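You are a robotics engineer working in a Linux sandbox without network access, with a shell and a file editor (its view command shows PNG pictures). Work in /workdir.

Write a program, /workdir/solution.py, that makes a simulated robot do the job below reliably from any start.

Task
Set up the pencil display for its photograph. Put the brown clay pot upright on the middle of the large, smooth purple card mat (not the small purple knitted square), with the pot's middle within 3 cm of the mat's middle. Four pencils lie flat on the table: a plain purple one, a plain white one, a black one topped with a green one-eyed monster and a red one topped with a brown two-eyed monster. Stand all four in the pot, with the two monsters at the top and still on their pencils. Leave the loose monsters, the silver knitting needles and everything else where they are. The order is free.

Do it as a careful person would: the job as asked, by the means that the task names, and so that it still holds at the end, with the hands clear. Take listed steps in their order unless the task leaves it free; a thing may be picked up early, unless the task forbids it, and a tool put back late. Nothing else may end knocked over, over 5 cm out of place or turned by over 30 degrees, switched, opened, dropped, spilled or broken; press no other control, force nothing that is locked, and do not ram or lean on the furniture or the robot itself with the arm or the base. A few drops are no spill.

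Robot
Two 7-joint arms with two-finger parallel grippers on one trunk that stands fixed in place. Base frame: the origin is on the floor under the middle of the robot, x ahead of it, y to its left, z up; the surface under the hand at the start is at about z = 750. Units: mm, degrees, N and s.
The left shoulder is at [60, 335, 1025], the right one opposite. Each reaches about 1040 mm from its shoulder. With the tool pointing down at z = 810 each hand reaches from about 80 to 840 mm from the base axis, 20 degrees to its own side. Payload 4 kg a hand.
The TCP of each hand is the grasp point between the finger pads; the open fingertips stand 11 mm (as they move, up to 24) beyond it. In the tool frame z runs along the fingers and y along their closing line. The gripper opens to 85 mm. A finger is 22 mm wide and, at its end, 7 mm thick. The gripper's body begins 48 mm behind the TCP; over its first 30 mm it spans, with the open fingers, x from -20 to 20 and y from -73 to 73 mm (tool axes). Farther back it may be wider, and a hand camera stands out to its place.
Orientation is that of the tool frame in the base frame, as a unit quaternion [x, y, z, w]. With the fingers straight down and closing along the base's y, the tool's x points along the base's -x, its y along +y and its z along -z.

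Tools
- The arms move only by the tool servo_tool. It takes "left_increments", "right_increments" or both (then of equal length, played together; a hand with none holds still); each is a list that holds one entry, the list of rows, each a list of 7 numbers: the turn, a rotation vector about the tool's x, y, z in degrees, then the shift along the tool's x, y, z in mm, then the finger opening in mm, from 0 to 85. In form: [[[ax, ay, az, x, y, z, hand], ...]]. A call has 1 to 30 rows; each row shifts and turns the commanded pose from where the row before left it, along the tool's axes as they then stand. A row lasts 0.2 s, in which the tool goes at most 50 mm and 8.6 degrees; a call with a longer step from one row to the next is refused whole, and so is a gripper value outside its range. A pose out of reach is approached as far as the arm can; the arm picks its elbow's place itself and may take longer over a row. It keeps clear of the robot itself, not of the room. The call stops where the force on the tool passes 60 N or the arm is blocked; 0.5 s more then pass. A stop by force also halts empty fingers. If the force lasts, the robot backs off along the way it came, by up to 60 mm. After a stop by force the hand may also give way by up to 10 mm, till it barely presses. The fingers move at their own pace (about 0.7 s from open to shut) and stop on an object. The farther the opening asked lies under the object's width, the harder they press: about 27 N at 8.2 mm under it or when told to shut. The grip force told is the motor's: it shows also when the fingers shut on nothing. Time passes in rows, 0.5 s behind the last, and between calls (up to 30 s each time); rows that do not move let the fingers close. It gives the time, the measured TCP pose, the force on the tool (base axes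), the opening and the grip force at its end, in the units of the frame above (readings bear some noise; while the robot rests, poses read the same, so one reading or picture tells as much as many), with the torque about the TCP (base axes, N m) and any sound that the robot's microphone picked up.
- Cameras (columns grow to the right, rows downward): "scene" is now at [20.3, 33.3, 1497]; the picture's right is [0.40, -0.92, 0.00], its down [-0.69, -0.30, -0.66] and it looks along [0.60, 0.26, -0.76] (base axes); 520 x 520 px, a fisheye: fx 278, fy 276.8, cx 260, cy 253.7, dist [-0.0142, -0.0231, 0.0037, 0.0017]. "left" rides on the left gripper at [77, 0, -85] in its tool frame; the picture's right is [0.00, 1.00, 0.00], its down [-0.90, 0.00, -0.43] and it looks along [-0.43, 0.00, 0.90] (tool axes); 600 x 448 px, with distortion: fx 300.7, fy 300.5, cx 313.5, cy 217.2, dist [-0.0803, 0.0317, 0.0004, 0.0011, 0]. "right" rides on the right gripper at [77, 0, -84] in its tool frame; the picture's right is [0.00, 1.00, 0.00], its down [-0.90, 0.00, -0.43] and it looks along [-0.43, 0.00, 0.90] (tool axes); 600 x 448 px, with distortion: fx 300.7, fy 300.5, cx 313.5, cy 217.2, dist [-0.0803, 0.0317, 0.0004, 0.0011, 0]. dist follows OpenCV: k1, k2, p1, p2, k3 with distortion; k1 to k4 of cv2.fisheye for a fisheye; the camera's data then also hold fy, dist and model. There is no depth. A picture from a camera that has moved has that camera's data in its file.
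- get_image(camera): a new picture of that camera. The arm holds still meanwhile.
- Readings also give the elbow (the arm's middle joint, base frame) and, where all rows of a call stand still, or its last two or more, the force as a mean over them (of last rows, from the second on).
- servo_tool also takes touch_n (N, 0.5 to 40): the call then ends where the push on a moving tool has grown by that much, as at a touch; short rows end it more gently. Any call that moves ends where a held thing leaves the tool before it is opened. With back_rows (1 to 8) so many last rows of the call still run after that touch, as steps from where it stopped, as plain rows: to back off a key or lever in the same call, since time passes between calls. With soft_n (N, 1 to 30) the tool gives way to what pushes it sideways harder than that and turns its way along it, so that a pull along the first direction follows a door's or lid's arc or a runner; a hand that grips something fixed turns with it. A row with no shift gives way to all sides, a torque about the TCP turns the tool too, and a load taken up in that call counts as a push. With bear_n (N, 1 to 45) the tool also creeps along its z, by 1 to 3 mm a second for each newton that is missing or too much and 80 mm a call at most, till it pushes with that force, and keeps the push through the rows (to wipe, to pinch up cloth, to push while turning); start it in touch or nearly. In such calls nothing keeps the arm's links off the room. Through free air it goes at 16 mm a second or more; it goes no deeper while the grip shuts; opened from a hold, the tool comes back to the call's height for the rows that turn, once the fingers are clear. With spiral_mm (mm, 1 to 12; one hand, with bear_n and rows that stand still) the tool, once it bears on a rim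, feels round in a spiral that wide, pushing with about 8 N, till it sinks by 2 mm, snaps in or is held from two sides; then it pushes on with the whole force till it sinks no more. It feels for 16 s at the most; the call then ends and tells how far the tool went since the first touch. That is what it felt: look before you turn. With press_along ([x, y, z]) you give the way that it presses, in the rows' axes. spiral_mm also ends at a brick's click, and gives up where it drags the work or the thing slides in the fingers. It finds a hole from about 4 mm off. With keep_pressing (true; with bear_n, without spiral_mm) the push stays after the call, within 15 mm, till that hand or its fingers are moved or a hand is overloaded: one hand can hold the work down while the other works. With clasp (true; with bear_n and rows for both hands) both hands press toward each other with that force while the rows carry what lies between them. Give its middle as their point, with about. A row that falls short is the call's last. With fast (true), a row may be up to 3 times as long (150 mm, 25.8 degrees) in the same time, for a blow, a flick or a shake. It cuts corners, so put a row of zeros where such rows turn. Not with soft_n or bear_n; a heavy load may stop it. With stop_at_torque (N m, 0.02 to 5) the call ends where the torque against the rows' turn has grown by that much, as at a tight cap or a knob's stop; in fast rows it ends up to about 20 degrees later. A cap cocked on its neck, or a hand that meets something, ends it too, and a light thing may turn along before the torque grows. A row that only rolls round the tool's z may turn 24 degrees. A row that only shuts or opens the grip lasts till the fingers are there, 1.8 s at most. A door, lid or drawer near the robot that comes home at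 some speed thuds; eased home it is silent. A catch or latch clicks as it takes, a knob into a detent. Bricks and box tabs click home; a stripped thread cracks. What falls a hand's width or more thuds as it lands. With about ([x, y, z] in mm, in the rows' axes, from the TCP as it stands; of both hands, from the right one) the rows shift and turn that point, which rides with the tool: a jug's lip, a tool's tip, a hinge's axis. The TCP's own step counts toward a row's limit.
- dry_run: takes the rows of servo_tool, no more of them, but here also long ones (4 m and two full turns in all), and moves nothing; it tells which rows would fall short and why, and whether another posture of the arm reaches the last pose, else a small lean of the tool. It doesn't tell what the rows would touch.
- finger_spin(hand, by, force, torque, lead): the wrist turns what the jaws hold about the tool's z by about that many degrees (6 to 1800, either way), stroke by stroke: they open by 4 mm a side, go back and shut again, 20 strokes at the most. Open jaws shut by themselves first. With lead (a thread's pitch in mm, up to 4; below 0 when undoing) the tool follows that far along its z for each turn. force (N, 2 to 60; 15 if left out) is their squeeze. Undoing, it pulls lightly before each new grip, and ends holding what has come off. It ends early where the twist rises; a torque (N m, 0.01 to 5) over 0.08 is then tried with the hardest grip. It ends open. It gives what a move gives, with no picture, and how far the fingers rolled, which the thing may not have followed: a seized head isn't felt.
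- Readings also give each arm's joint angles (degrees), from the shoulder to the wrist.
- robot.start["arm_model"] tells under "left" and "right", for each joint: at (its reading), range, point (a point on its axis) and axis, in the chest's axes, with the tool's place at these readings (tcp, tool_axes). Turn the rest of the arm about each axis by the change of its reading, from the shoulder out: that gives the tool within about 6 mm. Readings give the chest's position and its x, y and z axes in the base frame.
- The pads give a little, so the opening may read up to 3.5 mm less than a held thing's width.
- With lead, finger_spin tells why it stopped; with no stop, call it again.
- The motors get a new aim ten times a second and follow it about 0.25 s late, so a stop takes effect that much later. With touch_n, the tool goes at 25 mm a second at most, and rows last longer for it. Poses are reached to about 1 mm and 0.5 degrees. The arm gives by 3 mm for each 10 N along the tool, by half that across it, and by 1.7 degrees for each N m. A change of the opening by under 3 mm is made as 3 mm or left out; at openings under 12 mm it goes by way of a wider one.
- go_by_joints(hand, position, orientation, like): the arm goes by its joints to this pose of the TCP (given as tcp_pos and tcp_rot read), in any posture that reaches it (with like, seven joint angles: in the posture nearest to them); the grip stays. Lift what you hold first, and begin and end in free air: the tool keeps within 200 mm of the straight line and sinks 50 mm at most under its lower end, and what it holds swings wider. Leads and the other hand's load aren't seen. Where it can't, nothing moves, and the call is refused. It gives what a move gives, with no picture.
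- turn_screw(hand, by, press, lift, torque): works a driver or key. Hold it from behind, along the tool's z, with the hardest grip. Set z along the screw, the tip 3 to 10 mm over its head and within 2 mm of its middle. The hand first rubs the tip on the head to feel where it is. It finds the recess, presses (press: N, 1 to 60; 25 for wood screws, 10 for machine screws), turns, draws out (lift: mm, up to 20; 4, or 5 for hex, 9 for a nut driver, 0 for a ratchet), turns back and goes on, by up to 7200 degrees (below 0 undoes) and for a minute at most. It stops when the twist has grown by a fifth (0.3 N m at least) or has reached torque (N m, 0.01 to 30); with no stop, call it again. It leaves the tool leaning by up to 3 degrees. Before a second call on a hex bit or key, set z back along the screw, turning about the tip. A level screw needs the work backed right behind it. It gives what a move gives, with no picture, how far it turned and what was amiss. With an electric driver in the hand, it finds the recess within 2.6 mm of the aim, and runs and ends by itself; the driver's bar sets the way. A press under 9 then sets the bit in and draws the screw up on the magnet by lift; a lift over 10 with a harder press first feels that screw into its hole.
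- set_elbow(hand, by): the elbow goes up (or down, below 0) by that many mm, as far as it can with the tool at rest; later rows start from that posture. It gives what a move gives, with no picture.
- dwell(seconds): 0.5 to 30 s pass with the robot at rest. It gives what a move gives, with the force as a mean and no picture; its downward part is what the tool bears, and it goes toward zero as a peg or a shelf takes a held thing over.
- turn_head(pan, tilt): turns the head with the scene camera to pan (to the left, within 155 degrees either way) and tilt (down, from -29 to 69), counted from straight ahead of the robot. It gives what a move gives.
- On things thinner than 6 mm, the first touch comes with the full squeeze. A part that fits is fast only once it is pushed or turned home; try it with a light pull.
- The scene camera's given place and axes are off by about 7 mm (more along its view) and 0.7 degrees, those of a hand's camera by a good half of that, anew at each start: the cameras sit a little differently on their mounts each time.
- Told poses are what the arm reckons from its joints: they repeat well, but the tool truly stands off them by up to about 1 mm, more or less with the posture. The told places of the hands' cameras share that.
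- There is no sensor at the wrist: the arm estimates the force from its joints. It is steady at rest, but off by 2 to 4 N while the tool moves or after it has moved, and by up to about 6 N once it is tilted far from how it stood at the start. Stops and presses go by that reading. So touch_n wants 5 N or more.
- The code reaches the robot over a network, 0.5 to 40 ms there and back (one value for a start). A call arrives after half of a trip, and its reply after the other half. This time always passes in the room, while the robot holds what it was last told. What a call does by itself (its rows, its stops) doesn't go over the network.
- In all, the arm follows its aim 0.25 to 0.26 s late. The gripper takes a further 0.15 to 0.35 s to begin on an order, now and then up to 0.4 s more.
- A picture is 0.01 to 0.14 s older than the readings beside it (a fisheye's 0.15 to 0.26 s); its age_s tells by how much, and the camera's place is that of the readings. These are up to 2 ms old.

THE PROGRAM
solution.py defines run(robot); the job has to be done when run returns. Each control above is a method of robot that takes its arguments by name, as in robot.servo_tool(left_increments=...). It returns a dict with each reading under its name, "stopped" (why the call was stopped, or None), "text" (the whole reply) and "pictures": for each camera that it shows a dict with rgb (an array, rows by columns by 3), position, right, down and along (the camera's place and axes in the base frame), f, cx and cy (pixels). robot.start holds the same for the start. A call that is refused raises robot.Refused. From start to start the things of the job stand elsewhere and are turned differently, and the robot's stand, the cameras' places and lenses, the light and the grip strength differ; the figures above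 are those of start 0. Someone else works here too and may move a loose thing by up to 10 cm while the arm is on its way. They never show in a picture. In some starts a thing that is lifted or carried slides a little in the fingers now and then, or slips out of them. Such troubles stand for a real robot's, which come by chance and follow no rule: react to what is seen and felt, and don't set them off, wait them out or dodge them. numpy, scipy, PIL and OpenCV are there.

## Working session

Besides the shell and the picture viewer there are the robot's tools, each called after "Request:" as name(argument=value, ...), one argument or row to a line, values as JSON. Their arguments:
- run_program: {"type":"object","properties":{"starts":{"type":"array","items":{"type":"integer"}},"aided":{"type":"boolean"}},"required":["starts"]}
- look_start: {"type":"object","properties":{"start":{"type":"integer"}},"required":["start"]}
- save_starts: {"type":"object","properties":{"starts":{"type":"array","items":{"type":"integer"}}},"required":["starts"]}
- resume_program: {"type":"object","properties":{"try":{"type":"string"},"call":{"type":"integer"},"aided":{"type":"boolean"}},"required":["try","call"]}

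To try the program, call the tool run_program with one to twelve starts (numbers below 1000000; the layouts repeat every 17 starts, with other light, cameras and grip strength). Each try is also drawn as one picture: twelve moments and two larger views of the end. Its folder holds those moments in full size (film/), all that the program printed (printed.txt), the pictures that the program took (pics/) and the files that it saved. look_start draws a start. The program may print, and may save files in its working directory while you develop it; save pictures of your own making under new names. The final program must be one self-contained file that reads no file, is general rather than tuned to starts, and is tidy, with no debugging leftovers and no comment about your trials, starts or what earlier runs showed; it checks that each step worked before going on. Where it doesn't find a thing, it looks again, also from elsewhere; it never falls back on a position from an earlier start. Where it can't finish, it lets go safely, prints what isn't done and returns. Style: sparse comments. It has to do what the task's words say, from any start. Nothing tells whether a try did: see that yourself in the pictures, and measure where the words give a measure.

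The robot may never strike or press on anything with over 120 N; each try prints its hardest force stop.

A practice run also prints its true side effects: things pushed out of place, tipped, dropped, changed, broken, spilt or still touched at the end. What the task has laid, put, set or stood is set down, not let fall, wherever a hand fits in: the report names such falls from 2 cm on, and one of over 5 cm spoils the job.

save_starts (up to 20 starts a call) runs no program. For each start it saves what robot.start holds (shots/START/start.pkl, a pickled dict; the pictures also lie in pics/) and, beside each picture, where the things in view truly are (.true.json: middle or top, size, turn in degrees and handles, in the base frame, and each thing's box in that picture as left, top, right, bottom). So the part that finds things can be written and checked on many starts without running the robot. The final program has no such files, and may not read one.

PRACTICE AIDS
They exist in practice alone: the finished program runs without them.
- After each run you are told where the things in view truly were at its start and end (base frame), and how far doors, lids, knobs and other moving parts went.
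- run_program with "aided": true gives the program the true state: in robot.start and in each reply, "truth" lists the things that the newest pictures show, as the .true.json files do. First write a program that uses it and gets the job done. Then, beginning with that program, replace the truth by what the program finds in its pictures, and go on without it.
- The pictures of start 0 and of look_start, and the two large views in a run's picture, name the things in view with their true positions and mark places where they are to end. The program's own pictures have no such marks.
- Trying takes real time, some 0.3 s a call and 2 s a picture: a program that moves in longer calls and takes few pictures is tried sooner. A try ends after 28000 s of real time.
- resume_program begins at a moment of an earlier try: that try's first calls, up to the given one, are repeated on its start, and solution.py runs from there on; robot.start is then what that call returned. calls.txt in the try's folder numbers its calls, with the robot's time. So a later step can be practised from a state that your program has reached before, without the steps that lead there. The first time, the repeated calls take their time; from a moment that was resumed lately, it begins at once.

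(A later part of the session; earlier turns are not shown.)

```bash
cd /workdir && cat build.sh && wc -l src/*.py && cat src/a_geom.py src/b_rig.py
```

```text
#!/bin/bash
# build.sh dev | final
cd /workdir
if [ "$1" = final ]; then cat src/[a-f]_*.py | grep -v '#DBG$' | python -c "import sys,re; print(re.sub(r'\n{4,}','\n\n\n',sys.stdin.read()),end='')" > solution.py
else cat src/[a-f]_*.py src/z_dbg.py > solution.py; fi
python -m py_compile solution.py && wc -l solution.py
  164 src/a_geom.py
  162 src/b_rig.py
  113 src/c_view.py
  224 src/d_find.py
  171 src/e_plan.py
  373 src/f_job.py
  123 src/x_aided.py
   33 src/z_dbg.py
 1363 total
"""Stand four pencils in the clay pot, on the middle of the purple mat."""
import itertools
from dataclasses import dataclass

import cv2
import numpy as np
from scipy import ndimage, optimize
from scipy.spatial.transform import Rotation

HANDS = ("left", "right")
SIDE = {"left": 1, "right": -1}
OTHER = {"left": "right", "right": "left"}
TABLE = 750.0
OPEN = 85.0
CAMERA = np.array([77.0, 0.0, -84.5])
UP = np.array([0.0, 0.0, 1.0])


def unit(v):
    v = np.asarray(v, float)
    return v / (np.linalg.norm(v, axis=-1, keepdims=True) + 1e-12)


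def turn(axis, degrees):
    return Rotation.from_euler(axis, degrees, degrees=True).as_matrix()


def bearing(degrees):
    a = np.radians(degrees)
    return np.stack([np.cos(a), np.sin(a), np.zeros_like(a)], -1)


def azimuth(v):
    return np.degrees(np.arctan2(v[..., 1], v[..., 0]))


def wrap(degrees):
    return (degrees + 180) % 360 - 180


def angle_between(frame, other):
    return np.degrees(Rotation.from_matrix(frame.T @ other).magnitude())


def at_height(xy, z):
    return np.array([xy[0], xy[1], z], float)


def tool_frame(heading, lean, camera_up=True):
    """The fingers lean from straight down toward the heading and close level."""
    frame = turn("z", heading) @ turn("y", 180 - lean)
    return frame @ turn("z", 180) if camera_up else frame


def finger_reach(opening):
    """How far the fingertips stand beyond the TCP."""
    return 24.0 - 57.2 + np.sqrt(57.2 ** 2 - (opening / 2 - 5.5) ** 2)


def hand_boxes(opening):
    """Low and high corners of boxes round the hand, in the tool frame, mirrored in y."""
    w, tip = opening / 2, finger_reach(opening)
    return np.array([
        [[-11, w, tip - 38], [11, w + 9, tip]],
        [[-15, w, tip - 60], [15, w + 22, tip - 34]],
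        [[-20, w / 2, -50], [20, w + 40, tip - 48]],
        [[-20, 0, -100], [20, 62 + w / 4, -48]],
        [[-42, 0, -330], [42, 42, -95]],
        [[40, 0, -120], [99, 16, -81]],
        [[-56, 0, -121], [0, 19, -81]],
        [[35, 0, -182], [82, 47, -138]]], float)


def hand_corners(opening):
    corners = np.array([c for box in hand_boxes(opening) for c in itertools.product(*box.T)])
    return np.unique(np.vstack([corners, corners * [1, -1, 1]]), axis=0)


def hand_gap(points, position, frame, opening):
    """Distance from each of the points to the hand."""
    local = (points - position) @ frame
    local[..., 1] = np.abs(local[..., 1])
    boxes = hand_boxes(opening)
    out = np.maximum(boxes[:, 0] - local[..., None, :], local[..., None, :] - boxes[:, 1])
    return np.linalg.norm(np.maximum(out, 0), axis=-1).min(-1)


class Kinematics:
    """One arm's joint chain; angles are in degrees, many postures at a time."""

    def __init__(self, start, hand):
        model = start["arm_model"][hand]
        axes, origin = np.array(start["chest axes"]).T, np.array(start["chest position"])
        self.rest = np.array(model["at"])
        self.low, self.high = np.array(model["range"]).T
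        self.points = np.array(model["point"]) @ axes.T + origin
        self.axes = unit(np.array(model["axis"]) @ axes.T)
        self.skew = np.cross(np.eye(3), self.axes[:, None])
        self.tcp = axes @ model["tcp"] + origin
        self.frame = axes @ np.array(model["tool_axes"]).T

    def forward(self, q):
        angle = np.radians(np.atleast_2d(q) - self.rest)[..., None, None]
        steps = np.eye(3) + np.sin(angle) * self.skew + (1 - np.cos(angle)) * (self.skew @ self.skew)
        rot, shift = np.tile(np.eye(3), (len(steps), 1, 1)), np.zeros((len(steps), 3))
        joints, axes = [], []
        for j in range(7):
            joints.append(rot @ self.points[j] + shift)
            axes.append(rot @ self.axes[j])
            rot = rot @ steps[:, j]
            shift = joints[-1] - rot @ self.points[j]
        return rot @ self.tcp + shift, rot @ self.frame, np.stack(joints, 1), np.stack(axes, 1)

    def inverse(self, position, frame, seeds, rounds=30):
        q = np.array(np.atleast_2d(seeds), float)
        for _ in range(rounds):
            tcp, rot, joints, axes = self.forward(q)
            twist = Rotation.from_matrix(frame @ rot.transpose(0, 2, 1)).as_rotvec()
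            error = np.c_[(position - tcp) / 300, twist]
            jac = np.concatenate([np.cross(axes, tcp[:, None] - joints) / 300, axes], 2)
            gram = jac.transpose(0, 2, 1) @ jac + 5e-4 * np.eye(6)
            step = np.degrees(jac @ np.linalg.solve(gram, error[..., None]))[..., 0]
            step /= np.maximum(1, np.abs(step).max(1, keepdims=True) / 25)
            q = np.clip(q + step, self.low, self.high)
        return q, np.linalg.norm(error, axis=1) < 3e-3

    def steer(self, q, positions):
        """Bends shoulder and elbow so that each posture has the TCP at its position."""
        q, free = q.copy(), [0, 1, 3]
        for _ in range(8):
            tcp, _, joints, axes = self.forward(q)
            jac = np.cross(axes, tcp[:, None] - joints)[:, free]
            gram = jac.transpose(0, 2, 1) @ jac + 2500 * np.eye(3)
            step = np.degrees(jac @ np.linalg.solve(gram, (positions - tcp)[..., None]))[..., 0]
            q[:, free] = np.clip(q[:, free] + np.clip(step, -15, 15), [-170, -120, 8], [170, 120, 140])
        return q

    def strain(self, q):
        """Grows near joint limits, with a stretched arm and with a low or swung-out elbow."""
        q = np.atleast_2d(q)
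        margin = np.minimum(q - self.low, self.high - q)
        elbow = self.forward(q)[2][:, 3]
        return (np.maximum(0, np.array([25, 25, 25, 18, 25, 20, 25]) - margin) ** 2).sum(1) * 0.2 \
            + np.maximum(0, 25 - q[:, 3]) + 0.25 * np.abs(q[:, 2] + 35) + 0.15 * np.maximum(0, np.abs(q[:, 4]) - 80) \
            + 0.3 * np.maximum(0, 1130 - elbow[:, 2]) + 0.3 * np.maximum(0, np.abs(elbow[:, 1]) - 470)

    def postures(self, poses, near=None):
        """Postures for the first pose from which the later ones follow, as (cost, q), best first."""
        seeds = np.array([[0, 45, j3, 90, j5, j6, j7] for j3 in (-55, -35, -10)
                          for j5 in (-110, 0, 110) for j6 in (-50, 50) for j7 in (-110, 0, 110)], float)
        if near is not None:
            seeds = np.vstack([seeds, near])
        first, good = self.inverse(*poses[0], seeds)
        first = first[good & (first[:, 1] > -20) & (np.abs(first[:, 2]) < 100)]
        if not len(first):
            return []
        q, cost = first, self.strain(first)
        for pose in poses[1:]:
            after, good = self.inverse(*pose, q, 12)
            swing = np.maximum(0, np.abs(after - q).max(1) - 40)
            q, cost = after, np.maximum(cost, self.strain(after) + swing + 1e3 * ~good)
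        if near is not None:
            cost = cost + 0.05 * np.abs(first - near).max(1)
        return [(cost[i], first[i]) for i in np.argsort(cost) if cost[i] < 150]


class Trouble(Exception):
    """A step did not work; the job is looked at afresh."""


class Rig:
    """Moves the arms and keeps their latest readings."""

    def __init__(self, robot):
        self.robot = robot
        self.state = dict(robot.start)
        self.arms = {h: Kinematics(robot.start, h) for h in HANDS}
        self.opening = {h: 85.0 for h in HANDS}
        self.load = {h: np.zeros((0, 3)) for h in HANDS}
        self.wall, self.middle = 880.0, 0.0
        self.tall = None

    def call(self, control, **arguments):
        reply = getattr(self.robot, control)(**arguments)
        self.state.update(reply)
        return reply

    def pose(self, hand):
        frame = Rotation.from_quat(self.state[hand + "_tcp_rot"]).as_matrix()
        return np.array(self.state[hand + "_tcp_pos"], float), frame

    def joints(self, hand):
        return np.array(self.state[hand + "_joint angles"], float)

    def width(self, hand):
        return self.state[hand + "_grip_width"]

    def rows(self, hand, rows, **options):
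        rows = [[float(v) for v in row] for row in rows]
        for i in range(0, len(rows), 30):
            reply = self.call("servo_tool", **{hand + "_increments": [rows[i:i + 30]]}, **options)
            if reply["stopped"]:
                log('   stopped:', reply["stopped"][:90]) #DBG
                return reply["stopped"]
        return None

    def glide(self, hand, position, frame=None, pace=25.0, **options):
        """A straight move; gives the reason if it was stopped."""
        here, rot = self.pose(hand)
        twist = Rotation.from_matrix(rot.T @ (rot if frame is None else frame)).as_rotvec(degrees=True)
        count = int(max(1, np.ceil(np.linalg.norm(position - here) / pace),
                        np.ceil(np.linalg.norm(twist) / min(6.0, pace / 3))))
        rows = []
        for _ in range(count):
            rows.append([*twist / count, *(position - here) @ rot / count, self.opening[hand]])
            rot = rot @ Rotation.from_rotvec(twist / count, degrees=True).as_matrix()
        return self.rows(hand, rows, **options)

    def shift(self, hand, by, **options):
        return self.glide(hand, self.pose(hand)[0] + by, **options)

    def lower(self, hand, height):
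        """Goes straight down till something is touched, at most to this height."""
        return self.glide(hand, at_height(self.pose(hand)[0], height), pace=3, touch_n=5)

    def grip(self, hand, opening):
        if opening != self.opening[hand]:
            self.opening[hand] = float(opening)
            self.rows(hand, [[0, 0, 0, 0, 0, 0, opening]] * 3)
        return self.width(hand)

    def outline(self, hand, q):
        """Points on the hand and its load, and along the arm, for each posture."""
        tcp, rot, joints, _ = self.arms[hand].forward(q)
        local = np.vstack([hand_corners(self.width(hand)), self.load[hand]])
        share = np.linspace(0, 1, 6)[:, None, None, None]
        links = share * joints[:, [1, 3, 5]] + (1 - share) * np.stack(
            [joints[:, 3], joints[:, 5], tcp - 90 * rot[:, :, 2]], 1)
        links = links.transpose(1, 0, 2, 3).reshape(len(tcp), -1, 3)
        return tcp[:, None] + local @ rot.transpose(0, 2, 1), links

    def clearance(self, hand, q):
        """Least room, for each posture, to the things on the table, the backdrop and the other arm."""
        corners, links = self.outline(hand, q)
        points = np.concatenate([corners, links - 50 * UP], 1)
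        x, y, z = np.moveaxis(points, -1, 0)
        room = np.minimum(z - TABLE - np.interp(np.abs(y - self.middle), [330, 400], [60, 220]), self.wall - 10 - x)
        room = np.minimum(room, np.hypot(x, y) - 90)
        if self.tall is not None:
            beside = np.linalg.norm(points[..., :2] - self.tall, axis=-1) - 115
            room = np.minimum(room, np.maximum(beside, z - TABLE - 200))
        return np.minimum(room.min(1), self.arm_gap(hand, corners, links))

    def arm_gap(self, hand, corners, links):
        far_corners, far_links = self.outline(OTHER[hand], self.joints(OTHER[hand]))
        return np.min([np.linalg.norm(mine[:, :, None] - theirs, axis=-1).min((1, 2)) - radius - far_radius - 40
                       for mine, radius in ((corners, 0), (links, 50))
                       for theirs, far_radius in ((far_corners[0], 0), (far_links[0], 50))], 0)

    def routes(self, hand, start, goal):
        """Yields lists of postures that lead from start to goal in free air."""
        arm = self.arms[hand]
        ends = arm.forward([start, goal])[0]
        count = int(max(np.abs(goal - start).max() / 5, np.linalg.norm(ends[1] - ends[0]) / 20)) + 3
        share = np.linspace(0, 1, count)[:, None]
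        arch = np.minimum(1, 4 * np.minimum(share, 1 - share))
        for bulge in ([0, 0, 0], [0, 0, 40], [-50, 30, 40], [0, 60, 40], [0, 0, 100], [-90, 60, 100],
                      [60, 0, 100], [-60, 120, 160]):
            line = ends[0] + share * (ends[1] - ends[0]) + arch * bulge * [1, SIDE[hand], 1]
            path = start + share * (goal - start)
            path[1:-1] = arm.steer(path[1:-1], line[1:-1])
            room = self.clearance(hand, path)
            if (room < np.minimum(0, np.minimum(room[0] + 150 * share, room[-1] + 150 * (1 - share)))[:, 0] - 8).any():
                continue
            tcp, stops = arm.forward(path)[0], [0]
            while stops[-1] < count - 1:
                i = stops[-1]
                for j in range(count - 1, i, -1):
                    direct = np.linspace(path[i], path[j], j - i + 1)
                    stray = np.linalg.norm(arm.forward(direct)[0] - tcp[i:j + 1], axis=1)
                    if (stray < np.clip(room[i:j + 1], 12, 45)).all():
                        break
                stops.append(j)
            yield list(path[stops[1:]])

    def follow(self, hand, route, pose):
        for q in route:
            tcp, rot = pose if q is route[-1] else (v[0] for v in self.arms[hand].forward(q)[:2])
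            reply = self.call("go_by_joints", hand=hand, position=[float(v) for v in tcp],
                              orientation=Rotation.from_matrix(rot).as_quat().tolist(), like=q.tolist())
            if reply["stopped"]:
                raise Trouble(f"the {hand} arm was stopped: {reply['stopped']}")

    def try_travel(self, hand, poses):
        position, frame = self.pose(hand)
        distance, angle = np.linalg.norm(position - poses[0][0]), angle_between(frame, poses[0][1])
        if distance < 30 and angle < 12:
            return distance < 4 and angle < 1.5 or not self.glide(hand, *poses[0])
        tried = []
        for _, goal in self.arms[hand].postures(poses, self.joints(hand)):
            if len(tried) == 3 or any(np.abs(goal - q).max() < 20 for q in tried):
                continue
            tried.append(goal)
            far = self.arm_gap(hand, *self.outline(hand, goal))[0]
            if far < -10:
                log('   goal near other arm', far) #DBG
                continue
            for route in itertools.islice(self.routes(hand, self.joints(hand), goal), 3):
                try:
                    self.follow(hand, route, poses[0])
                    log('   t%.0f'%self.state['time'], hand, 'travel', np.round(poses[0][0]), len(route), np.round(self.joints(hand)), 'dq%.0f far%.0f'%(np.abs(self.joints(hand)-goal).max(),far)) #DBG
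                    return True
                except self.robot.Refused as refusal:
                    log('   REFUSED', refusal, np.round(route), far) #DBG
                    break
        return False

    def park(self, hand):
        pose = np.array([430, SIDE[hand] * 340, 1090.0]), tool_frame(0, 0)
        return np.linalg.norm(self.pose(hand)[0] - pose[0]) > 10 and self.try_travel(hand, [pose])

    def travel(self, hand, *poses):
        """Goes by joints to the first pose, in a posture from which the later ones can be reached."""
        if not (self.try_travel(hand, poses)
                or not len(self.load[OTHER[hand]]) and self.park(OTHER[hand]) and self.try_travel(hand, poses)):
            raise Trouble(f"the {hand} arm finds no free way")
```

```bash
cd /workdir && cat src/c_view.py src/d_find.py
```

```text
def ramp(value, zero, one):
    return np.clip((value - zero) / (one - zero), 0, 1)


def band(value, *corners):
    return ramp(value, *corners[:2]) * ramp(value, corners[3], corners[2])


def grid(*axes):
    return np.stack(np.meshgrid(*axes, indexing="ij"), -1).reshape(-1, len(axes))


def search(score, best, *stages):
    """Ever finer grid searches round the best point; a stage gives (span, step) for each number."""
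    for stage in stages:
        trials = best + grid(*[np.arange(-span, span + 1e-6, step) for span, step in stage])
        scores = np.concatenate([score(trials[i:i + 4000]) for i in range(0, len(trials), 4000)])
        best = trials[np.argmax(scores)]
    return best, scores.max()


def colour_masks(rgb, tint):
    """For each stuff, how much each pixel looks like it; red and blue are log ratios to green."""
    logs = np.log(rgb + 6)
    red, blue = logs[..., 0] - logs[..., 1] - tint[0], logs[..., 2] - logs[..., 1] - tint[1]
    light, least = logs.max(-1), rgb.min(-1)
    violet = ramp(blue, 0.25, 0.45)
    wood = band(red, -0.05, 0.02, 0.22, 0.3) * band(blue, -0.36, -0.27, -0.07, -0.03) * ramp(light, 4.2, 4.6)
    glare = ramp(light, 5.5, 5.54) * ramp(least, 170, 190)
    mat = violet * band(red, 0, 0.1, 0.28, 0.35)
    neutral = band(blue - red, -0.32, 0.02, 0.1, 0.3) * ramp(red, -0.4, -0.12) * ramp(light, 4.3, 4.8)
    neutral = cv2.morphologyEx(neutral * ramp(red + blue, 0.35, 0.15), cv2.MORPH_OPEN, np.ones((3, 3)))
    bare = np.maximum(np.maximum(wood, glare), mat)
    clay = band(red, 0.3, 0.45, 0.95, 1.2) * band(blue, -0.7, -0.5, 0, 0.1) * ramp(light, 5.35, 5.1)
    backing = np.maximum(np.maximum(bare, violet), ramp(red, -0.1, -0.5))
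    return {
        "light": light, "mat": mat, "bare": bare, "clay": clay, "pot": 0.4 * clay - 0.6 * backing,
        "white": 1.5 * neutral, "cool": 5 * neutral,
        "pale": 2.5 * (np.log(least + 6) - 0.25 * np.log(262 - least)),
        "purple": ramp(red + blue, 0.1, 0.55) * ramp(blue, 0.1, 0.25) * ramp(red, -0.35, -0.1)
        + violet * ramp(red, 0.22, 0.36),
        "red": 1.3 * ramp(red, 0.25, 0.8) * band(blue, -0.35, -0.2, 0.2, 0.35) * ramp(light, 3.7, 4.2),
        "black": 1.3 * ramp(light, 4.9, 4.1) * band(red, -0.9, -0.6, 0.2, 0.4) * band(blue, -0.4, -0.25, 0.25, 0.4),
        "green": band(red, -0.35, -0.22, 0.02, 0.1) * ramp(blue, -0.25, -0.38),
        "brown": band(red, 0.08, 0.18, 0.5, 0.65) * band(blue, -0.1, 0, 0.28, 0.4) * ramp(light, 4.9, 4.5)}


def colour_cast(views):
    """How far the table's hue in these views is from that of pale wood."""
    rgb = np.vstack([cv2.blur(view.picture["rgb"], (5, 5)).reshape(-1, 3) for view in views]).astype(float)
    logs = np.log(rgb[(rgb.max(1) < 235) & (rgb.min(1) > 100)] + 6)
    cast = logs[:, [0, 2]] - logs[:, [1]] - [0.12, -0.15]
    cast = cast[(np.abs(cast) < 0.13).all(1)]
    return np.median(cast, 0).astype(np.float32) if len(cast) > 2000 else np.zeros(2, np.float32)


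class View:
    """A hand camera's picture, with the pose and opening of the hand that took it."""

    def __init__(self, picture, tcp, frame, opening, offset=(0, 0, 0), tint=(0, 0)):
        self.picture, self.tcp, self.frame = picture, tcp, frame
        self.eye = np.array(picture["position"], float) + frame @ offset
        self.axes = np.array([picture["right"], picture["down"], picture["along"]], float)
        self.masks = colour_masks(cv2.GaussianBlur(picture["rgb"].astype(np.float32), (0, 0), 0.7), tint)
        self.masks["seen"] = np.ones(picture["rgb"].shape[:2], np.float32)
        self.hide(tcp, frame, hand_boxes(opening)[:4])

    def project(self, points):
        x, y, z = np.moveaxis((points - self.eye) @ self.axes.T, -1, 0)
        x, y = x / np.maximum(z, 1), y / np.maximum(z, 1)
        r2 = np.minimum(x * x + y * y, 3)
        k1, k2, p1, p2, k3 = self.picture["dist"]
        gain = 1 + r2 * (k1 + r2 * (k2 + r2 * k3))
        u = x * gain + 2 * p1 * x * y + p2 * (r2 + 2 * x * x)
        v = y * gain + 2 * p2 * x * y + p1 * (r2 + 2 * y * y)
        pixels = np.stack([self.picture["f"] * u + self.picture["cx"], self.picture["fy"] * v + self.picture["cy"]], -1)
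        return np.clip(pixels, -9999, 9999).astype(np.float32)

    def sample(self, name, points):
        """A mask's values where the points appear; zero outside the picture."""
        pixels = self.project(points).reshape(-1, 2)
        padded = np.pad(pixels, ((0, -len(pixels) % 1024), (0, 0))).reshape(-1, 1024, 2)
        values = cv2.remap(self.masks[name], padded, None, cv2.INTER_LINEAR)
        return values.ravel()[:len(pixels)].reshape(points.shape[:-1])

    def hide(self, tcp, frame, boxes):
        """Marks what a hand's boxes cover as not seen."""
        for box, mirror in itertools.product(boxes, (1, -1)):
            corners = tcp + grid(*box.T) * [1, mirror, 1] @ frame.T
            if ((corners - self.eye) @ self.axes[2] > 5).all():
                cv2.fillConvexPoly(self.masks["seen"], cv2.convexHull(self.project(corners).round().astype(np.int32)), 0)


def mount_error(views):
    """How far the camera sits from its told place (tool frame), from where it sees the open pads' edges."""
    edges = np.array([[[7, 0, 0], [-7, 0, 0]], [[-11, 0, -33], [-11, 0, -6]],
                      [[11, 1, -3.2], [11, 5, -3.2]], [[-11, 0.3, -36.5], [-11, 1.7, -36.5]]])
    points = np.linspace(edges[:, 0], edges[:, 1], 8).reshape(-1, 3) + [0, OPEN / 2, finger_reach(OPEN)]
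    outward = np.tile(unit([[0, -1, 1], [-1, -1, 0], [1, 0, 1], [-1, 0, -1]]), (8, 1))
    points, outward = (np.vstack([v, v * [1, -1, 1]]) for v in (points, outward))

    def contrast(offsets, reach):
        total = 0
        for view in views:
            light, dark = (np.exp(view.sample("light", view.tcp + (points + side * outward - offsets[:, None])
                                              @ view.frame.T)) for side in (reach, -reach))
            total = total + np.tanh((light - dark) / 120).mean(1)
        return total

    rough, _ = search(lambda offsets: contrast(offsets, 1.0), np.zeros(3), [(12, 1.0)] * 3)
    return search(lambda offsets: contrast(offsets, 0.5), rough, [(1.5, 0.25)] * 3)[0]


POT_HEIGHT, POT_WIDTH, POT_FLOOR, POT_MOUTH = 65.0, 65.0, 5.0, 23.0
POT_RINGS = ((1, 28.5), (25, 32.0), (64, 31.5))
MAT_SIZE = (160.0, 290.0)
MONSTER = 29.0
NEAR_EDGE = 220.0


@dataclass(frozen=True)
class Pencil:
    """Lengths count from the point; a lying pencil rises toward its monster."""
    colour: str
    cone: float
    shaft: float
    grip: float
    hand: str
    azimuth: float
    monster: str = ""
    rise: float = 0.0

    @property
    def lying_masks(self):
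        return ("cool", "pale") if self.colour == "white" else (self.colour,)


PENCILS = (Pencil("white", 11, 160, 100, "right", 25), Pencil("purple", 11, 150, 95, "left", -25),
           Pencil("red", 15, 119, 104, "right", 80, "brown", 6), Pencil("black", 15, 94, 80, "left", -80, "green", 8))


def ring(radius, height, count=24):
    return radius * bearing(np.arange(count) * 360 / count) + height * UP


def table_grid(middle, span, step):
    steps = np.arange(-span, span + 1, step)
    return at_height(middle, TABLE) + grid(steps, steps, [0])


def find_mat(view):
    """The mat's middle, if the view shows a purple rectangle of its size."""
    points = table_grid(view.eye + [200, 0, 0], 500, 3)
    side = round(len(points) ** 0.5)
    purple = ndimage.binary_opening((view.sample("mat", points) > 0.5).reshape(side, side), iterations=2)
    labels, count = ndimage.label(ndimage.binary_closing(purple, iterations=4))
    for label in range(1, count + 1):
        patch = points[labels.ravel() == label, :2].astype(np.float32)
        middle, size, _ = cv2.minAreaRect(patch)
        if (np.abs(np.sort(size) - MAT_SIZE) < 22).all() and len(patch) * 9 > 0.5 * np.prod(MAT_SIZE):
            return at_height(middle, TABLE)
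    return None


def pot_outline(view, foot):
    """Points on the outline of a pot standing there, from its foot, and their outward directions."""
    body = np.vstack([ring(radius, height, 48) for height, radius in POT_RINGS])
    points = body[cv2.convexHull(view.project(foot + body), returnPoints=False)[:, 0]]
    rays, spokes = unit(foot + points - view.eye), points - points.mean(0)
    return points, unit(spokes - rays * (spokes * rays).sum(1, keepdims=True))


def fit_pot(views, foot, sink=0):
    """The foot of the upright pot whose outline fits best near here, up to sink lower, or None."""
    def contrast(feet, outlines, reach):
        total = weight = 0
        for view, (points, outward) in zip(views, outlines):
            inside, outside = (feet[:, None] + points + side * outward for side in (-reach, reach))
            seen = view.sample("seen", outside)
            total = total + (seen * (view.sample("pot", inside) - view.sample("pot", outside))).sum(1)
            weight = weight + np.maximum(seen.sum(1), 24)
        return total / weight

    for reach, stage in ((4.0, [(30, 3), (30, 3), (sink, 5)]), (2.0, [(4, 0.5), (4, 0.5), (min(sink, 5), 1)])):
        outlines = [pot_outline(view, foot) for view in views]
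        foot, score = search(lambda feet: contrast(feet, outlines, reach), foot, stage)
    clay = np.mean([view.sample("clay", foot + ring(27, 63)) for view in views])
    fit_pot.last = (round(float(score), 2), round(float(clay), 2)) #DBG
    return foot if score > 0.42 and clay > 0.3 else None


def find_pot(views, middle, span):
    spots = table_grid(middle, span, 8)
    fill = np.mean([view.sample("clay", spots[:, None] + np.vstack([ring(24, 60, 8), ring(12, 35, 4)])).mean(1)
                    for view in views], 0)
    for _ in range(3):
        spot = spots[np.argmax(fill)]
        fill[np.linalg.norm(spots - spot, axis=1) < 60] = -1
        foot = fit_pot(views, spot)
        if foot is not None:
            return foot
    return None


def ridge(view, masks, points, axes):
    """How clearly a pencil-wide stripe of these masks runs through the points, from -1 to 1."""
    across = unit(np.cross(axes, points - view.eye))
    stripes = []
    for mask in masks:
        far, left, right, beyond = (view.sample(mask, points + side * across) for side in (-5.5, -1.8, 1.8, 5.5))
        stripes.append((left + right) / 2 - np.maximum(far, beyond))
    return np.clip(np.min(stripes, 0), -1, 1)


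def monster_share(view, pencil, tips, axes):
    """How much monster shows round the pencils' tops."""
    spots = np.vstack([np.zeros(3), 13 * view.axes[:2], -13 * view.axes[:2]])
    return view.sample(pencil.monster, (tips + (pencil.shaft + MONSTER) * axes)[:, None] + spots).mean(1)


def pencil_fit(view, pencil, masks, tips, axes, begin=0):
    """For each guess: a score to climb, the stripe's mean clearness and how much of the shaft is seen."""
    along = np.linspace(max(begin, pencil.cone) + 1, pencil.shaft - 1, 22)
    beyond = [pencil.cone - 5, -6] * (not begin) + [pencil.shaft + 4, pencil.shaft + 14] * (not pencil.monster)
    points = tips[:, None] + np.r_[along, beyond][:, None] * axes[:, None]
    seen = view.sample("seen", points)
    stripe = ridge(view, masks, points, axes[:, None]) * seen
    stripe, extra, seen = stripe[:, :22].sum(1), np.maximum(stripe[:, 22:], 0).sum(1), seen[:, :22].sum(1)
    score = (stripe - 0.25 * seen - extra) / 22
    if pencil.monster:
        score = score + 0.3 * monster_share(view, pencil, tips, axes)
    return score, stripe / np.maximum(seen, 1), seen / 22


def point_darkness(view, tip, axis):
    """How clearly a thin dark point shows at this end of a pencil."""
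    across = unit(np.cross(axis, tip - view.eye))
    light = view.sample("light", tip + np.arange(0, 7.0)[:, None, None] * axis + np.arange(-5, 5.1, 0.5)[:, None] * across)
    return (np.minimum(light[:, :-12], light[:, 12:]) - light[:, 6:-6]).mean(0).max()


def fit_lying(view, pencil, point, heading, at, slide):
    """The best pencil lying near this point, which is about `at` from its tip: (score, tip, axis), or None."""
    masks, rise = pencil.lying_masks, np.radians(pencil.rise)

    def lines(trials):
        axes = bearing(heading + trials[:, 2]) * np.cos(rise) + np.sin(rise) * UP
        tips = point + trials[:, [1]] * bearing(heading + 90) - (at + trials[:, [0]]) * axes
        tips[:, 2] = TABLE + 3.8 - 18 * rise
        return tips, axes

    best, score = search(lambda trials: pencil_fit(view, pencil, masks, *lines(trials))[0], np.zeros(3),
                         [(slide, 6), (8, 2), (6, 2)], [(6, 1), (2, 0.5), (2, 0.5)])
    tips, axes = lines(best[None])
    _, clear, seen = pencil_fit(view, pencil, masks, tips, axes)
    fit_lying.last.append((round(float(score),2), round(float(clear[0]),2), round(float(seen[0]),2))) #DBG
    topped = not pencil.monster or monster_share(view, pencil, tips, axes)[0] > 0.3
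    return (score, tips[0], axes[0]) if clear[0] > 0.42 and seen[0] > 0.4 and topped else None


fit_lying.last = [] #DBG


def find_lying(view, pencil, middle, span):
    """The best pencil lying anywhere round this middle: (score, tip, axis), or None."""
    masks = pencil.lying_masks
    spots = table_grid(middle, span, 3) + (3.8 + pencil.rise * 0.7) * UP
    spots = spots[view.sample("seen", spots) * view.sample(pencil.colour, spots) * (spots[:, 0] > NEAR_EDGE) > 0.3]
    if not len(spots):
        return None
    spots = spots[np.argsort(-ridge(view, masks, spots[:, None], bearing(np.arange(0, 180, 45))).max(1))[:500]]
    headings = np.arange(0, 180, 4)
    axes = bearing(headings)[:, None]
    points = spots[:, None, None] + np.linspace(-35, 35, 8)[:, None] * axes
    strength = (ridge(view, masks, points, axes) * view.sample("seen", points)).mean(-1)
    found = []
    for _ in range(3):
        spot, way = np.unravel_index(np.argmax(strength), strength.shape)
        if strength[spot, way] < 0.25:
            break
        strength[np.linalg.norm(spots - spots[spot], axis=1) < 70] = -1
        for flip in (0, 180):
            fit = fit_lying(view, pencil, spots[spot], headings[way] + flip, pencil.shaft / 2, 66)
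            if fit:
                found.append((fit[0] + (0 if pencil.monster else point_darkness(view, *fit[1:]) / 2), *fit[1:]))
    return max(found, key=lambda fit: fit[0], default=None)


def find_held(view, pencil, tcp, frame, known):
    """Tip and axis, in the tool frame, of the pencil between the pads, or None; known is how it was last."""
    pinch = known[0] - known[1] * known[0][0] / known[1][0]
    pinch[2] = np.clip(pinch[2], 8, 22)
    reach = (pinch - known[0]) @ known[1]

    def lines(trials):
        axes = Rotation.from_rotvec(trials[:, [0]] * [0, 1, 0], degrees=True).apply(known[1])
        return pinch + trials[:, [1]] * np.cross(axes, [0, 1, 0]) - (reach + trials[:, [2]]) * axes, axes

    def fit(trials):
        tips, axes = lines(trials)
        return pencil_fit(view, pencil, (pencil.colour,), tcp + tips @ frame.T, axes @ frame.T)

    best, score = search(lambda trials: fit(trials)[0] - np.abs(trials) @ [3e-4, 2e-3, 1e-3], np.zeros(3),
                     [(99, 3), (24, 3), (72, 12)], [(3, 1), (3, 1), (12, 4)], [(1, 0.5), (1, 0.5), (4, 1)])
    _, clear, seen = fit(best[None])
    find_held.last = (best, round(float(score), 2), round(float(clear[0]), 2), round(float(seen[0]), 2)) #DBG
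    return tuple(v[0] for v in lines(best[None])) if clear[0] > 0.35 and seen[0] > 0.2 else None


def find_standing(views, pencil, pot):
    """Tip and axis of the pencil if it stands in the pot, or None."""
    def lines(trials):
        feet, mouths = (pot + np.c_[trials[:, i:i + 2], np.full(len(trials), height)]
                        for i, height in ((0, POT_FLOOR), (2, POT_HEIGHT)))
        axes = unit(mouths - feet)
        return feet + trials[:, [4]] * axes, axes

    def fit(trials):
        return np.array([pencil_fit(view, pencil, (pencil.colour,), *lines(trials), begin=72) for view in views])

    def score(trials):
        inside = np.maximum(np.hypot(*trials[:, :2].T), np.hypot(*trials[:, 2:4].T)) < POT_MOUTH
        scores = np.full(len(trials), -9.0)
        if inside.any():
            scores[inside] = fit(trials[inside])[:, 0].mean(0) - 3e-3 * np.abs(trials[inside, 4])
        return scores

    best, s = search(score, np.zeros(5), [(20, 5)] * 2 + [(21, 3)] * 2 + [(0, 1)],
                     [(3, 1.5)] * 2 + [(2, 1)] * 2 + [(12, 4)])
    tips, axes = lines(best[None])
    clear = fit(best[None])[:, 1, 0]
    share = np.array([monster_share(view, pencil, tips, axes)[0] if pencil.monster else 0 for view in views])
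    find_standing.last = (best, round(float(s), 2), (clear * 100).round(), (share * 100).round()) #DBG
    stands = share.max() > 0.6 and s > 0.35 if pencil.monster else clear.max() > 0.4
    return (tips[0], axes[0]) if stands else None
```

```bash
cd /workdir && cat src/e_plan.py src/z_dbg.py
```

```text
@dataclass
class Grasp:
    hand: str
    position: np.ndarray
    frame: np.ndarray
    opening: float

    def backed(self, by):
        """The pose on the way in, so far before the grasp."""
        return self.position + by * unit(UP - self.frame[:, 2]), self.frame


def shortfall(room, wanted):
    return np.maximum(0, wanted - room)


def pencil_balls(pencil, tips, axes):
    """Centres and radii of balls that make up the pencil."""
    along = np.r_[np.arange(0, pencil.shaft + 1, 6.0), [pencil.shaft + MONSTER] * bool(pencil.monster)]
    return tips[..., None, :] + along[:, None] * axes[..., None, :], np.where(along > pencil.shaft + 1, MONSTER - 3, 4.0)


def display_balls(pot, standing):
    """Balls that make up the pot, if given, and the pencils in it."""
    parts = [pencil_balls(pencil, *line) for pencil, line in standing.items()]
    if pot is not None:
        parts += [(pot + ring(28, height, 16), np.full(16, 5.0)) for height in (25, 45, 61)]
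    centres, radii = zip((np.zeros((1, 3)), np.zeros(1)), *parts)
    return np.vstack(centres), np.concatenate(radii)


def hand_room(positions, frames, opening, balls, wall):
    """For each pose, the hand's distance to the balls and to the backdrop."""
    corners = positions[:, None] + hand_corners(opening) @ frames.transpose(0, 2, 1)
    gaps = hand_gap(balls[0], positions[:, None], frames, opening) - balls[1]
    return np.minimum(gaps.min(1), wall - corners[..., 0].max(1))


def clutter(view, points):
    """Share of the points that the view does not show against bare table."""
    seen = view.sample("seen", points)
    return (seen * (1 - view.sample("bare", points)) + 0.15 * (1 - seen)).mean(-1)


def holding_frames(held_axis, axes, forwards):
    """Tool frames that give the held pencil these axes, with the fingers pointing about forwards."""
    normal = np.cross(held_axis, [0, 1, 0]) * np.sign(held_axis[0])
    normals = unit(forwards - axes * (forwards * axes).sum(-1, keepdims=True))
    return np.stack([axes, np.cross(normals, axes), normals], -1) @ np.array([held_axis, np.cross(normal, held_axis), normal])


def cheapest(costs, limit, build):
    """The cheapest choice under the limit for which build gives a plan."""
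    for i in np.argsort(costs)[:120]:
        plan = costs[i] < limit and build(i)
        if plan:
            log('   plan cost %.1f' % costs[i], 'best %.1f' % costs.min()) #DBG
            return plan
    return None


def plan_pot_grasp(rig, view, pot, goal, standing):
    """A grasp round the pot's belly, from the side, that also serves at the goal."""
    choices = grid([1, -1], [20, 0, 40, -20, 60], [40, 52, 64])
    side, heading, lean = choices.T
    frames = np.array([tool_frame(-s * h, slope) for s, h, slope in choices])
    positions = pot + 33 * UP - 4 * frames[:, :, 2]
    fingers = grid([-12, 12], [-62, -52, -42, 42, 52, 62], [-25, -8, 12])
    room = np.min([hand_room(positions + by * unit(UP - frames[:, :, 2]), frames, OPEN,
                             display_balls(None, standing), rig.wall) for by in (0, 30, 70)], 0)
    costs = np.abs(heading - 20) / 20 + (lean - 40) / 8 - side * (pot[1] + goal[1]) / 200 + shortfall(room, 10) \
        + 20 * clutter(view, positions[:, None] + fingers @ frames.transpose(0, 2, 1))

    def build(i):
        grasp = Grasp(HANDS[int(side[i] < 0)], positions[i], frames[i], OPEN)
        poses = [grasp.backed(150), grasp.backed(0), (grasp.position + goal - pot + 30 * UP, grasp.frame)]
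        return rig.arms[grasp.hand].postures(poses) and grasp

    return cheapest(costs, 25, build)


def plan_pencil_grasp(rig, view, pencil, line, balls, retry):
    """A fingertip grasp on a lying pencil, from straight above where that can be reached."""
    tip, axis = line
    shifts = [0, -8, -18, -30] if pencil.monster else [0, -10, 10, -20, 22, -35, 35]
    choices = grid([1, -1], shifts, [30, 18], [0, 180], [0, 15, -15, 30, -30, 45, -45], [0, 12, -12])
    choices = choices[(choices[:, 5] == 0) | (choices[:, 2] < 20)]
    side, shift, opening, flip, pitch, roll = choices.T
    frames = Rotation.from_euler("ZYX", np.c_[azimuth(axis) + flip, pitch + 180, roll], degrees=True).as_matrix() @ turn("z", 180)
    spots = tip + (pencil.grip + shift)[:, None] * axis
    spots[:, 2] = TABLE + 3.8
    pinch = np.c_[7 * np.clip(-4 * frames[:, 2, 0], -1, 1), np.zeros(len(choices)), np.full(len(choices), 20.2)]
    positions = spots - (frames @ pinch[..., None])[..., 0]

    own = pencil_balls(pencil, tip, axis)
    room = np.min([hand_room(positions + by * unit(UP - frames[:, :, 2]), frames, 30, balls, rig.wall) for by in (0, 40, 90)], 0)
    if pencil.monster:
        room = np.minimum(room, 10 + hand_room(positions, frames, 30, (own[0][-1:], own[1][-1:]), 1e4))
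    corners = positions[:, None] + hand_corners(30) @ frames.transpose(0, 2, 1)
    behind = hand_corners(30)[:, 2] < -40
    prints = grid([-12, -4, 4, 12], [-1.0, -0.75, -0.5, 0.5, 0.75, 1.0], [0])
    prints = spots[:, None] + (prints * np.c_[np.ones(len(choices)), opening / 2 + 10, opening][:, None]) \
        @ turn("z", azimuth(axis)).T - 3 * UP
    costs = 3.0 * (side != SIDE[pencil.hand]) + np.abs(shift + 10 * (retry % 3)) / 8 + 1.5 * (opening < 30) + 4.0 * (flip > 0) \
        + np.abs(pitch) / 6 + np.abs(roll) / 1.5 + shortfall(room, 8) + 25 * clutter(view, prints) \
        + shortfall(corners[:, behind, 2].min(1) - TABLE, 20)
    reach = np.linalg.norm(positions - 300 * frames[:, :, 2] - np.c_[np.full(len(side), 60), 335 * side, np.full(len(side), 1025)], axis=1)

    def build(i):
        grasp = Grasp(HANDS[int(side[i] < 0)], positions[i], frames[i], opening[i])
        return rig.arms[grasp.hand].postures([grasp.backed(125), grasp.backed(0)]) and grasp

    return cheapest(costs + 100 * (reach > 760), 40, build)


def plan_insertion(rig, hand, pencil, held, pot, standing, retry):
    """The tool frame and the tip's way into the pot, from a place before it down to its floor."""
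    choices = grid(np.arange(-180, 180, 10), [5, 0, -5, 9], np.arange(0, 61, 10))
    swing, offset, heading = choices.T
    toward, forwards = bearing(pencil.azimuth + swing), bearing(-SIDE[hand] * heading)
    axes = np.cos(np.radians(24)) * UP + np.sin(np.radians(24)) * toward
    frames = holding_frames(held[1], axes, forwards)
    floor = pot + (POT_FLOOR + 3) * UP - 12 * toward + offset[:, None] * np.cross(UP, toward)
    over = floor + 20 * toward + 77 * UP
    ways = np.stack([over - 115 * forwards + 25 * UP, over + 20 * UP, over, floor + 52 * axes, floor], 1)

    costs = np.abs(swing) / 20 + np.abs(offset - 5) / 5 + np.abs(heading - (30 if pencil.monster else 20)) / 15
    costs = costs + 2 * (np.abs(swing) + np.abs(offset - 5) < 1) * retry
    balls, (centres, radii) = display_balls(pot, standing), display_balls(None, standing)
    crowding = np.zeros((3, len(choices)))
    for step, tips in enumerate([(ways[:, 0] + ways[:, 1]) / 2, ways[:, 1], ways[:, 3], ways[:, 4]]):
        positions = tips - frames @ held[0]
        corners = positions[:, None] + hand_corners(22) @ frames.transpose(0, 2, 1)
        table = corners[..., 2] - TABLE - np.interp(np.linalg.norm((corners - pot)[..., :2], axis=-1), [100, 200], [10, 45])
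        room = np.minimum(hand_room(positions, frames, 22 if step == 3 else 8, balls, rig.wall), table.min(1))
        mine, sizes = pencil_balls(pencil, tips, axes)
        gaps = np.linalg.norm(mine[:, :, None] - centres, axis=-1) - sizes[:, None] - radii
        bulky = (sizes[:, None] + radii > 10) | (mine[:, :, None, 2] > pot[2] + POT_HEIGHT + 25)
        crowding = np.maximum(crowding, [shortfall(room, 8) / 2, shortfall(gaps.min((1, 2)), 1) / 5,
                                         shortfall(np.where(bulky, gaps, 99).min((1, 2)), 6) / 3])
        costs = costs + shortfall(rig.wall - (mine[..., 0] + sizes).max(1), 5) / 4
    costs = costs + crowding.sum(0)

    def build(i):
        poses = [(tip - frames[i] @ held[0], frames[i]) for tip in ways[i, [0, 2, 4]]]
        log('   insertion', choices[i], crowding[:, i]) #DBG
        return rig.arms[hand].postures(poses) and (frames[i], ways[i])

    return cheapest(costs, 8 + 2 * retry, build)


def plan_lay_down(rig, views, hand, pencil, held):
    """A pose that lays the held pencil on a bare part of the table, within easy reach."""
    choices = grid(np.arange(380, 621, 20), np.arange(-200, 201, 20), np.arange(0, 360, 30))
    spots, axes = np.c_[choices[:, :2], np.full(len(choices), TABLE)], bearing(choices[:, 2])
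    patch = grid(np.arange(-130, 101, 12), [-45, -30, -15, 0, 15, 30, 45])
    points = spots[:, None] + patch[:, [0]] * axes[:, None] + patch[:, [1]] * np.cross(UP, axes)[:, None]
    free = np.max([view.sample("bare", points) * view.sample("seen", points) for view in views], 0).mean(1)
    costs = 200 * (1 - free) + np.linalg.norm(spots[:, :2] - [500, 60 * SIDE[hand]], axis=1) / 100 \
        + shortfall(points[..., 0].min(1), NEAR_EDGE + 60)
    slope = np.degrees(np.arctan(held[1][2] / held[1][0])) + np.sign(held[1][0]) * pencil.rise
    level = np.radians(np.clip(slope, -45, 45))
    frames = holding_frames(np.sign(held[1][0]) * np.array([np.cos(level), 0, np.sin(level)]), axes, -UP)

    def build(i):
        grasp = Grasp(hand, spots[i] + 28 * UP, frames[i], 30)
        return rig.arms[hand].postures([(grasp.position + 130 * UP, frames[i]), grasp.backed(0)]) and grasp

    return cheapest(costs, 1e3, build)


import pickle, time, traceback
np.set_printoptions(precision=1, suppress=True, linewidth=200)
def log(*a):
    with open('log.txt', 'a') as f: print(*a, file=f)
SPEC={'white':('blunt pencil',160),'purple':('blunt pencil',150),'black':('pencil',135),'red':('pencil',157)}
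def _find(tr,name,L=None):
    for t in tr:
        if t['name']==name and 'centre' in t and (L is None or t['size'][2]==L): return t
_N=[0]; _look=Job.look
def look(self,hand):
    v=_look(self,hand); _N[0]+=1
    st=[f.name for f in traceback.extract_stack() if f.name not in('watch','look','wrapped')][-1]
    tr=self.rig.state.get('truth')
    pickle.dump((v.picture,{k:x for k,x in self.rig.state.items() if k not in('pictures','text','truth')},tr,self.calibration[hand]),open(f'{_N[0]:03d}_{st}_{hand}.pkl','wb'))
    s=''
    if tr:
        for k,a in [('pot',('clay pot',))]+list(SPEC.items()):
            t=_find(tr,*a)
            if t: s+=f" {k}{tuple(int(x) for x in t['centre'])}/{t['tilt']}".replace(', ',',')
    log(f'  look {_N[0]} {st} {hand} t{self.rig.state["time"]:.0f}',s)
    return v
Job.look=look
def _wrap(name):
    f=getattr(Job,name)
    def wrapped(self,*a):
        log('>',name,*[getattr(x,'colour',x) for x in a if isinstance(x,(str,Pencil))],'t%.0f'%self.rig.state['time'],'cpu%.0f'%time.process_time())
        r=f(self,*a)
        if name in('inspect','place_pot','find_mat'): log('   = mat',self.mat,'pot',self.pot,[(p.colour,round(float(azimuth(l[1]))),round(float(np.degrees(np.arccos(l[1][2]))))) for p,l in self.standing.items()])
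        return r
    setattr(Job,name,wrapped)
for _n in('find_mat','place_pot','inspect','move_pencil','stand','withdraw','lay_down','finish'): _wrap(_n)
```

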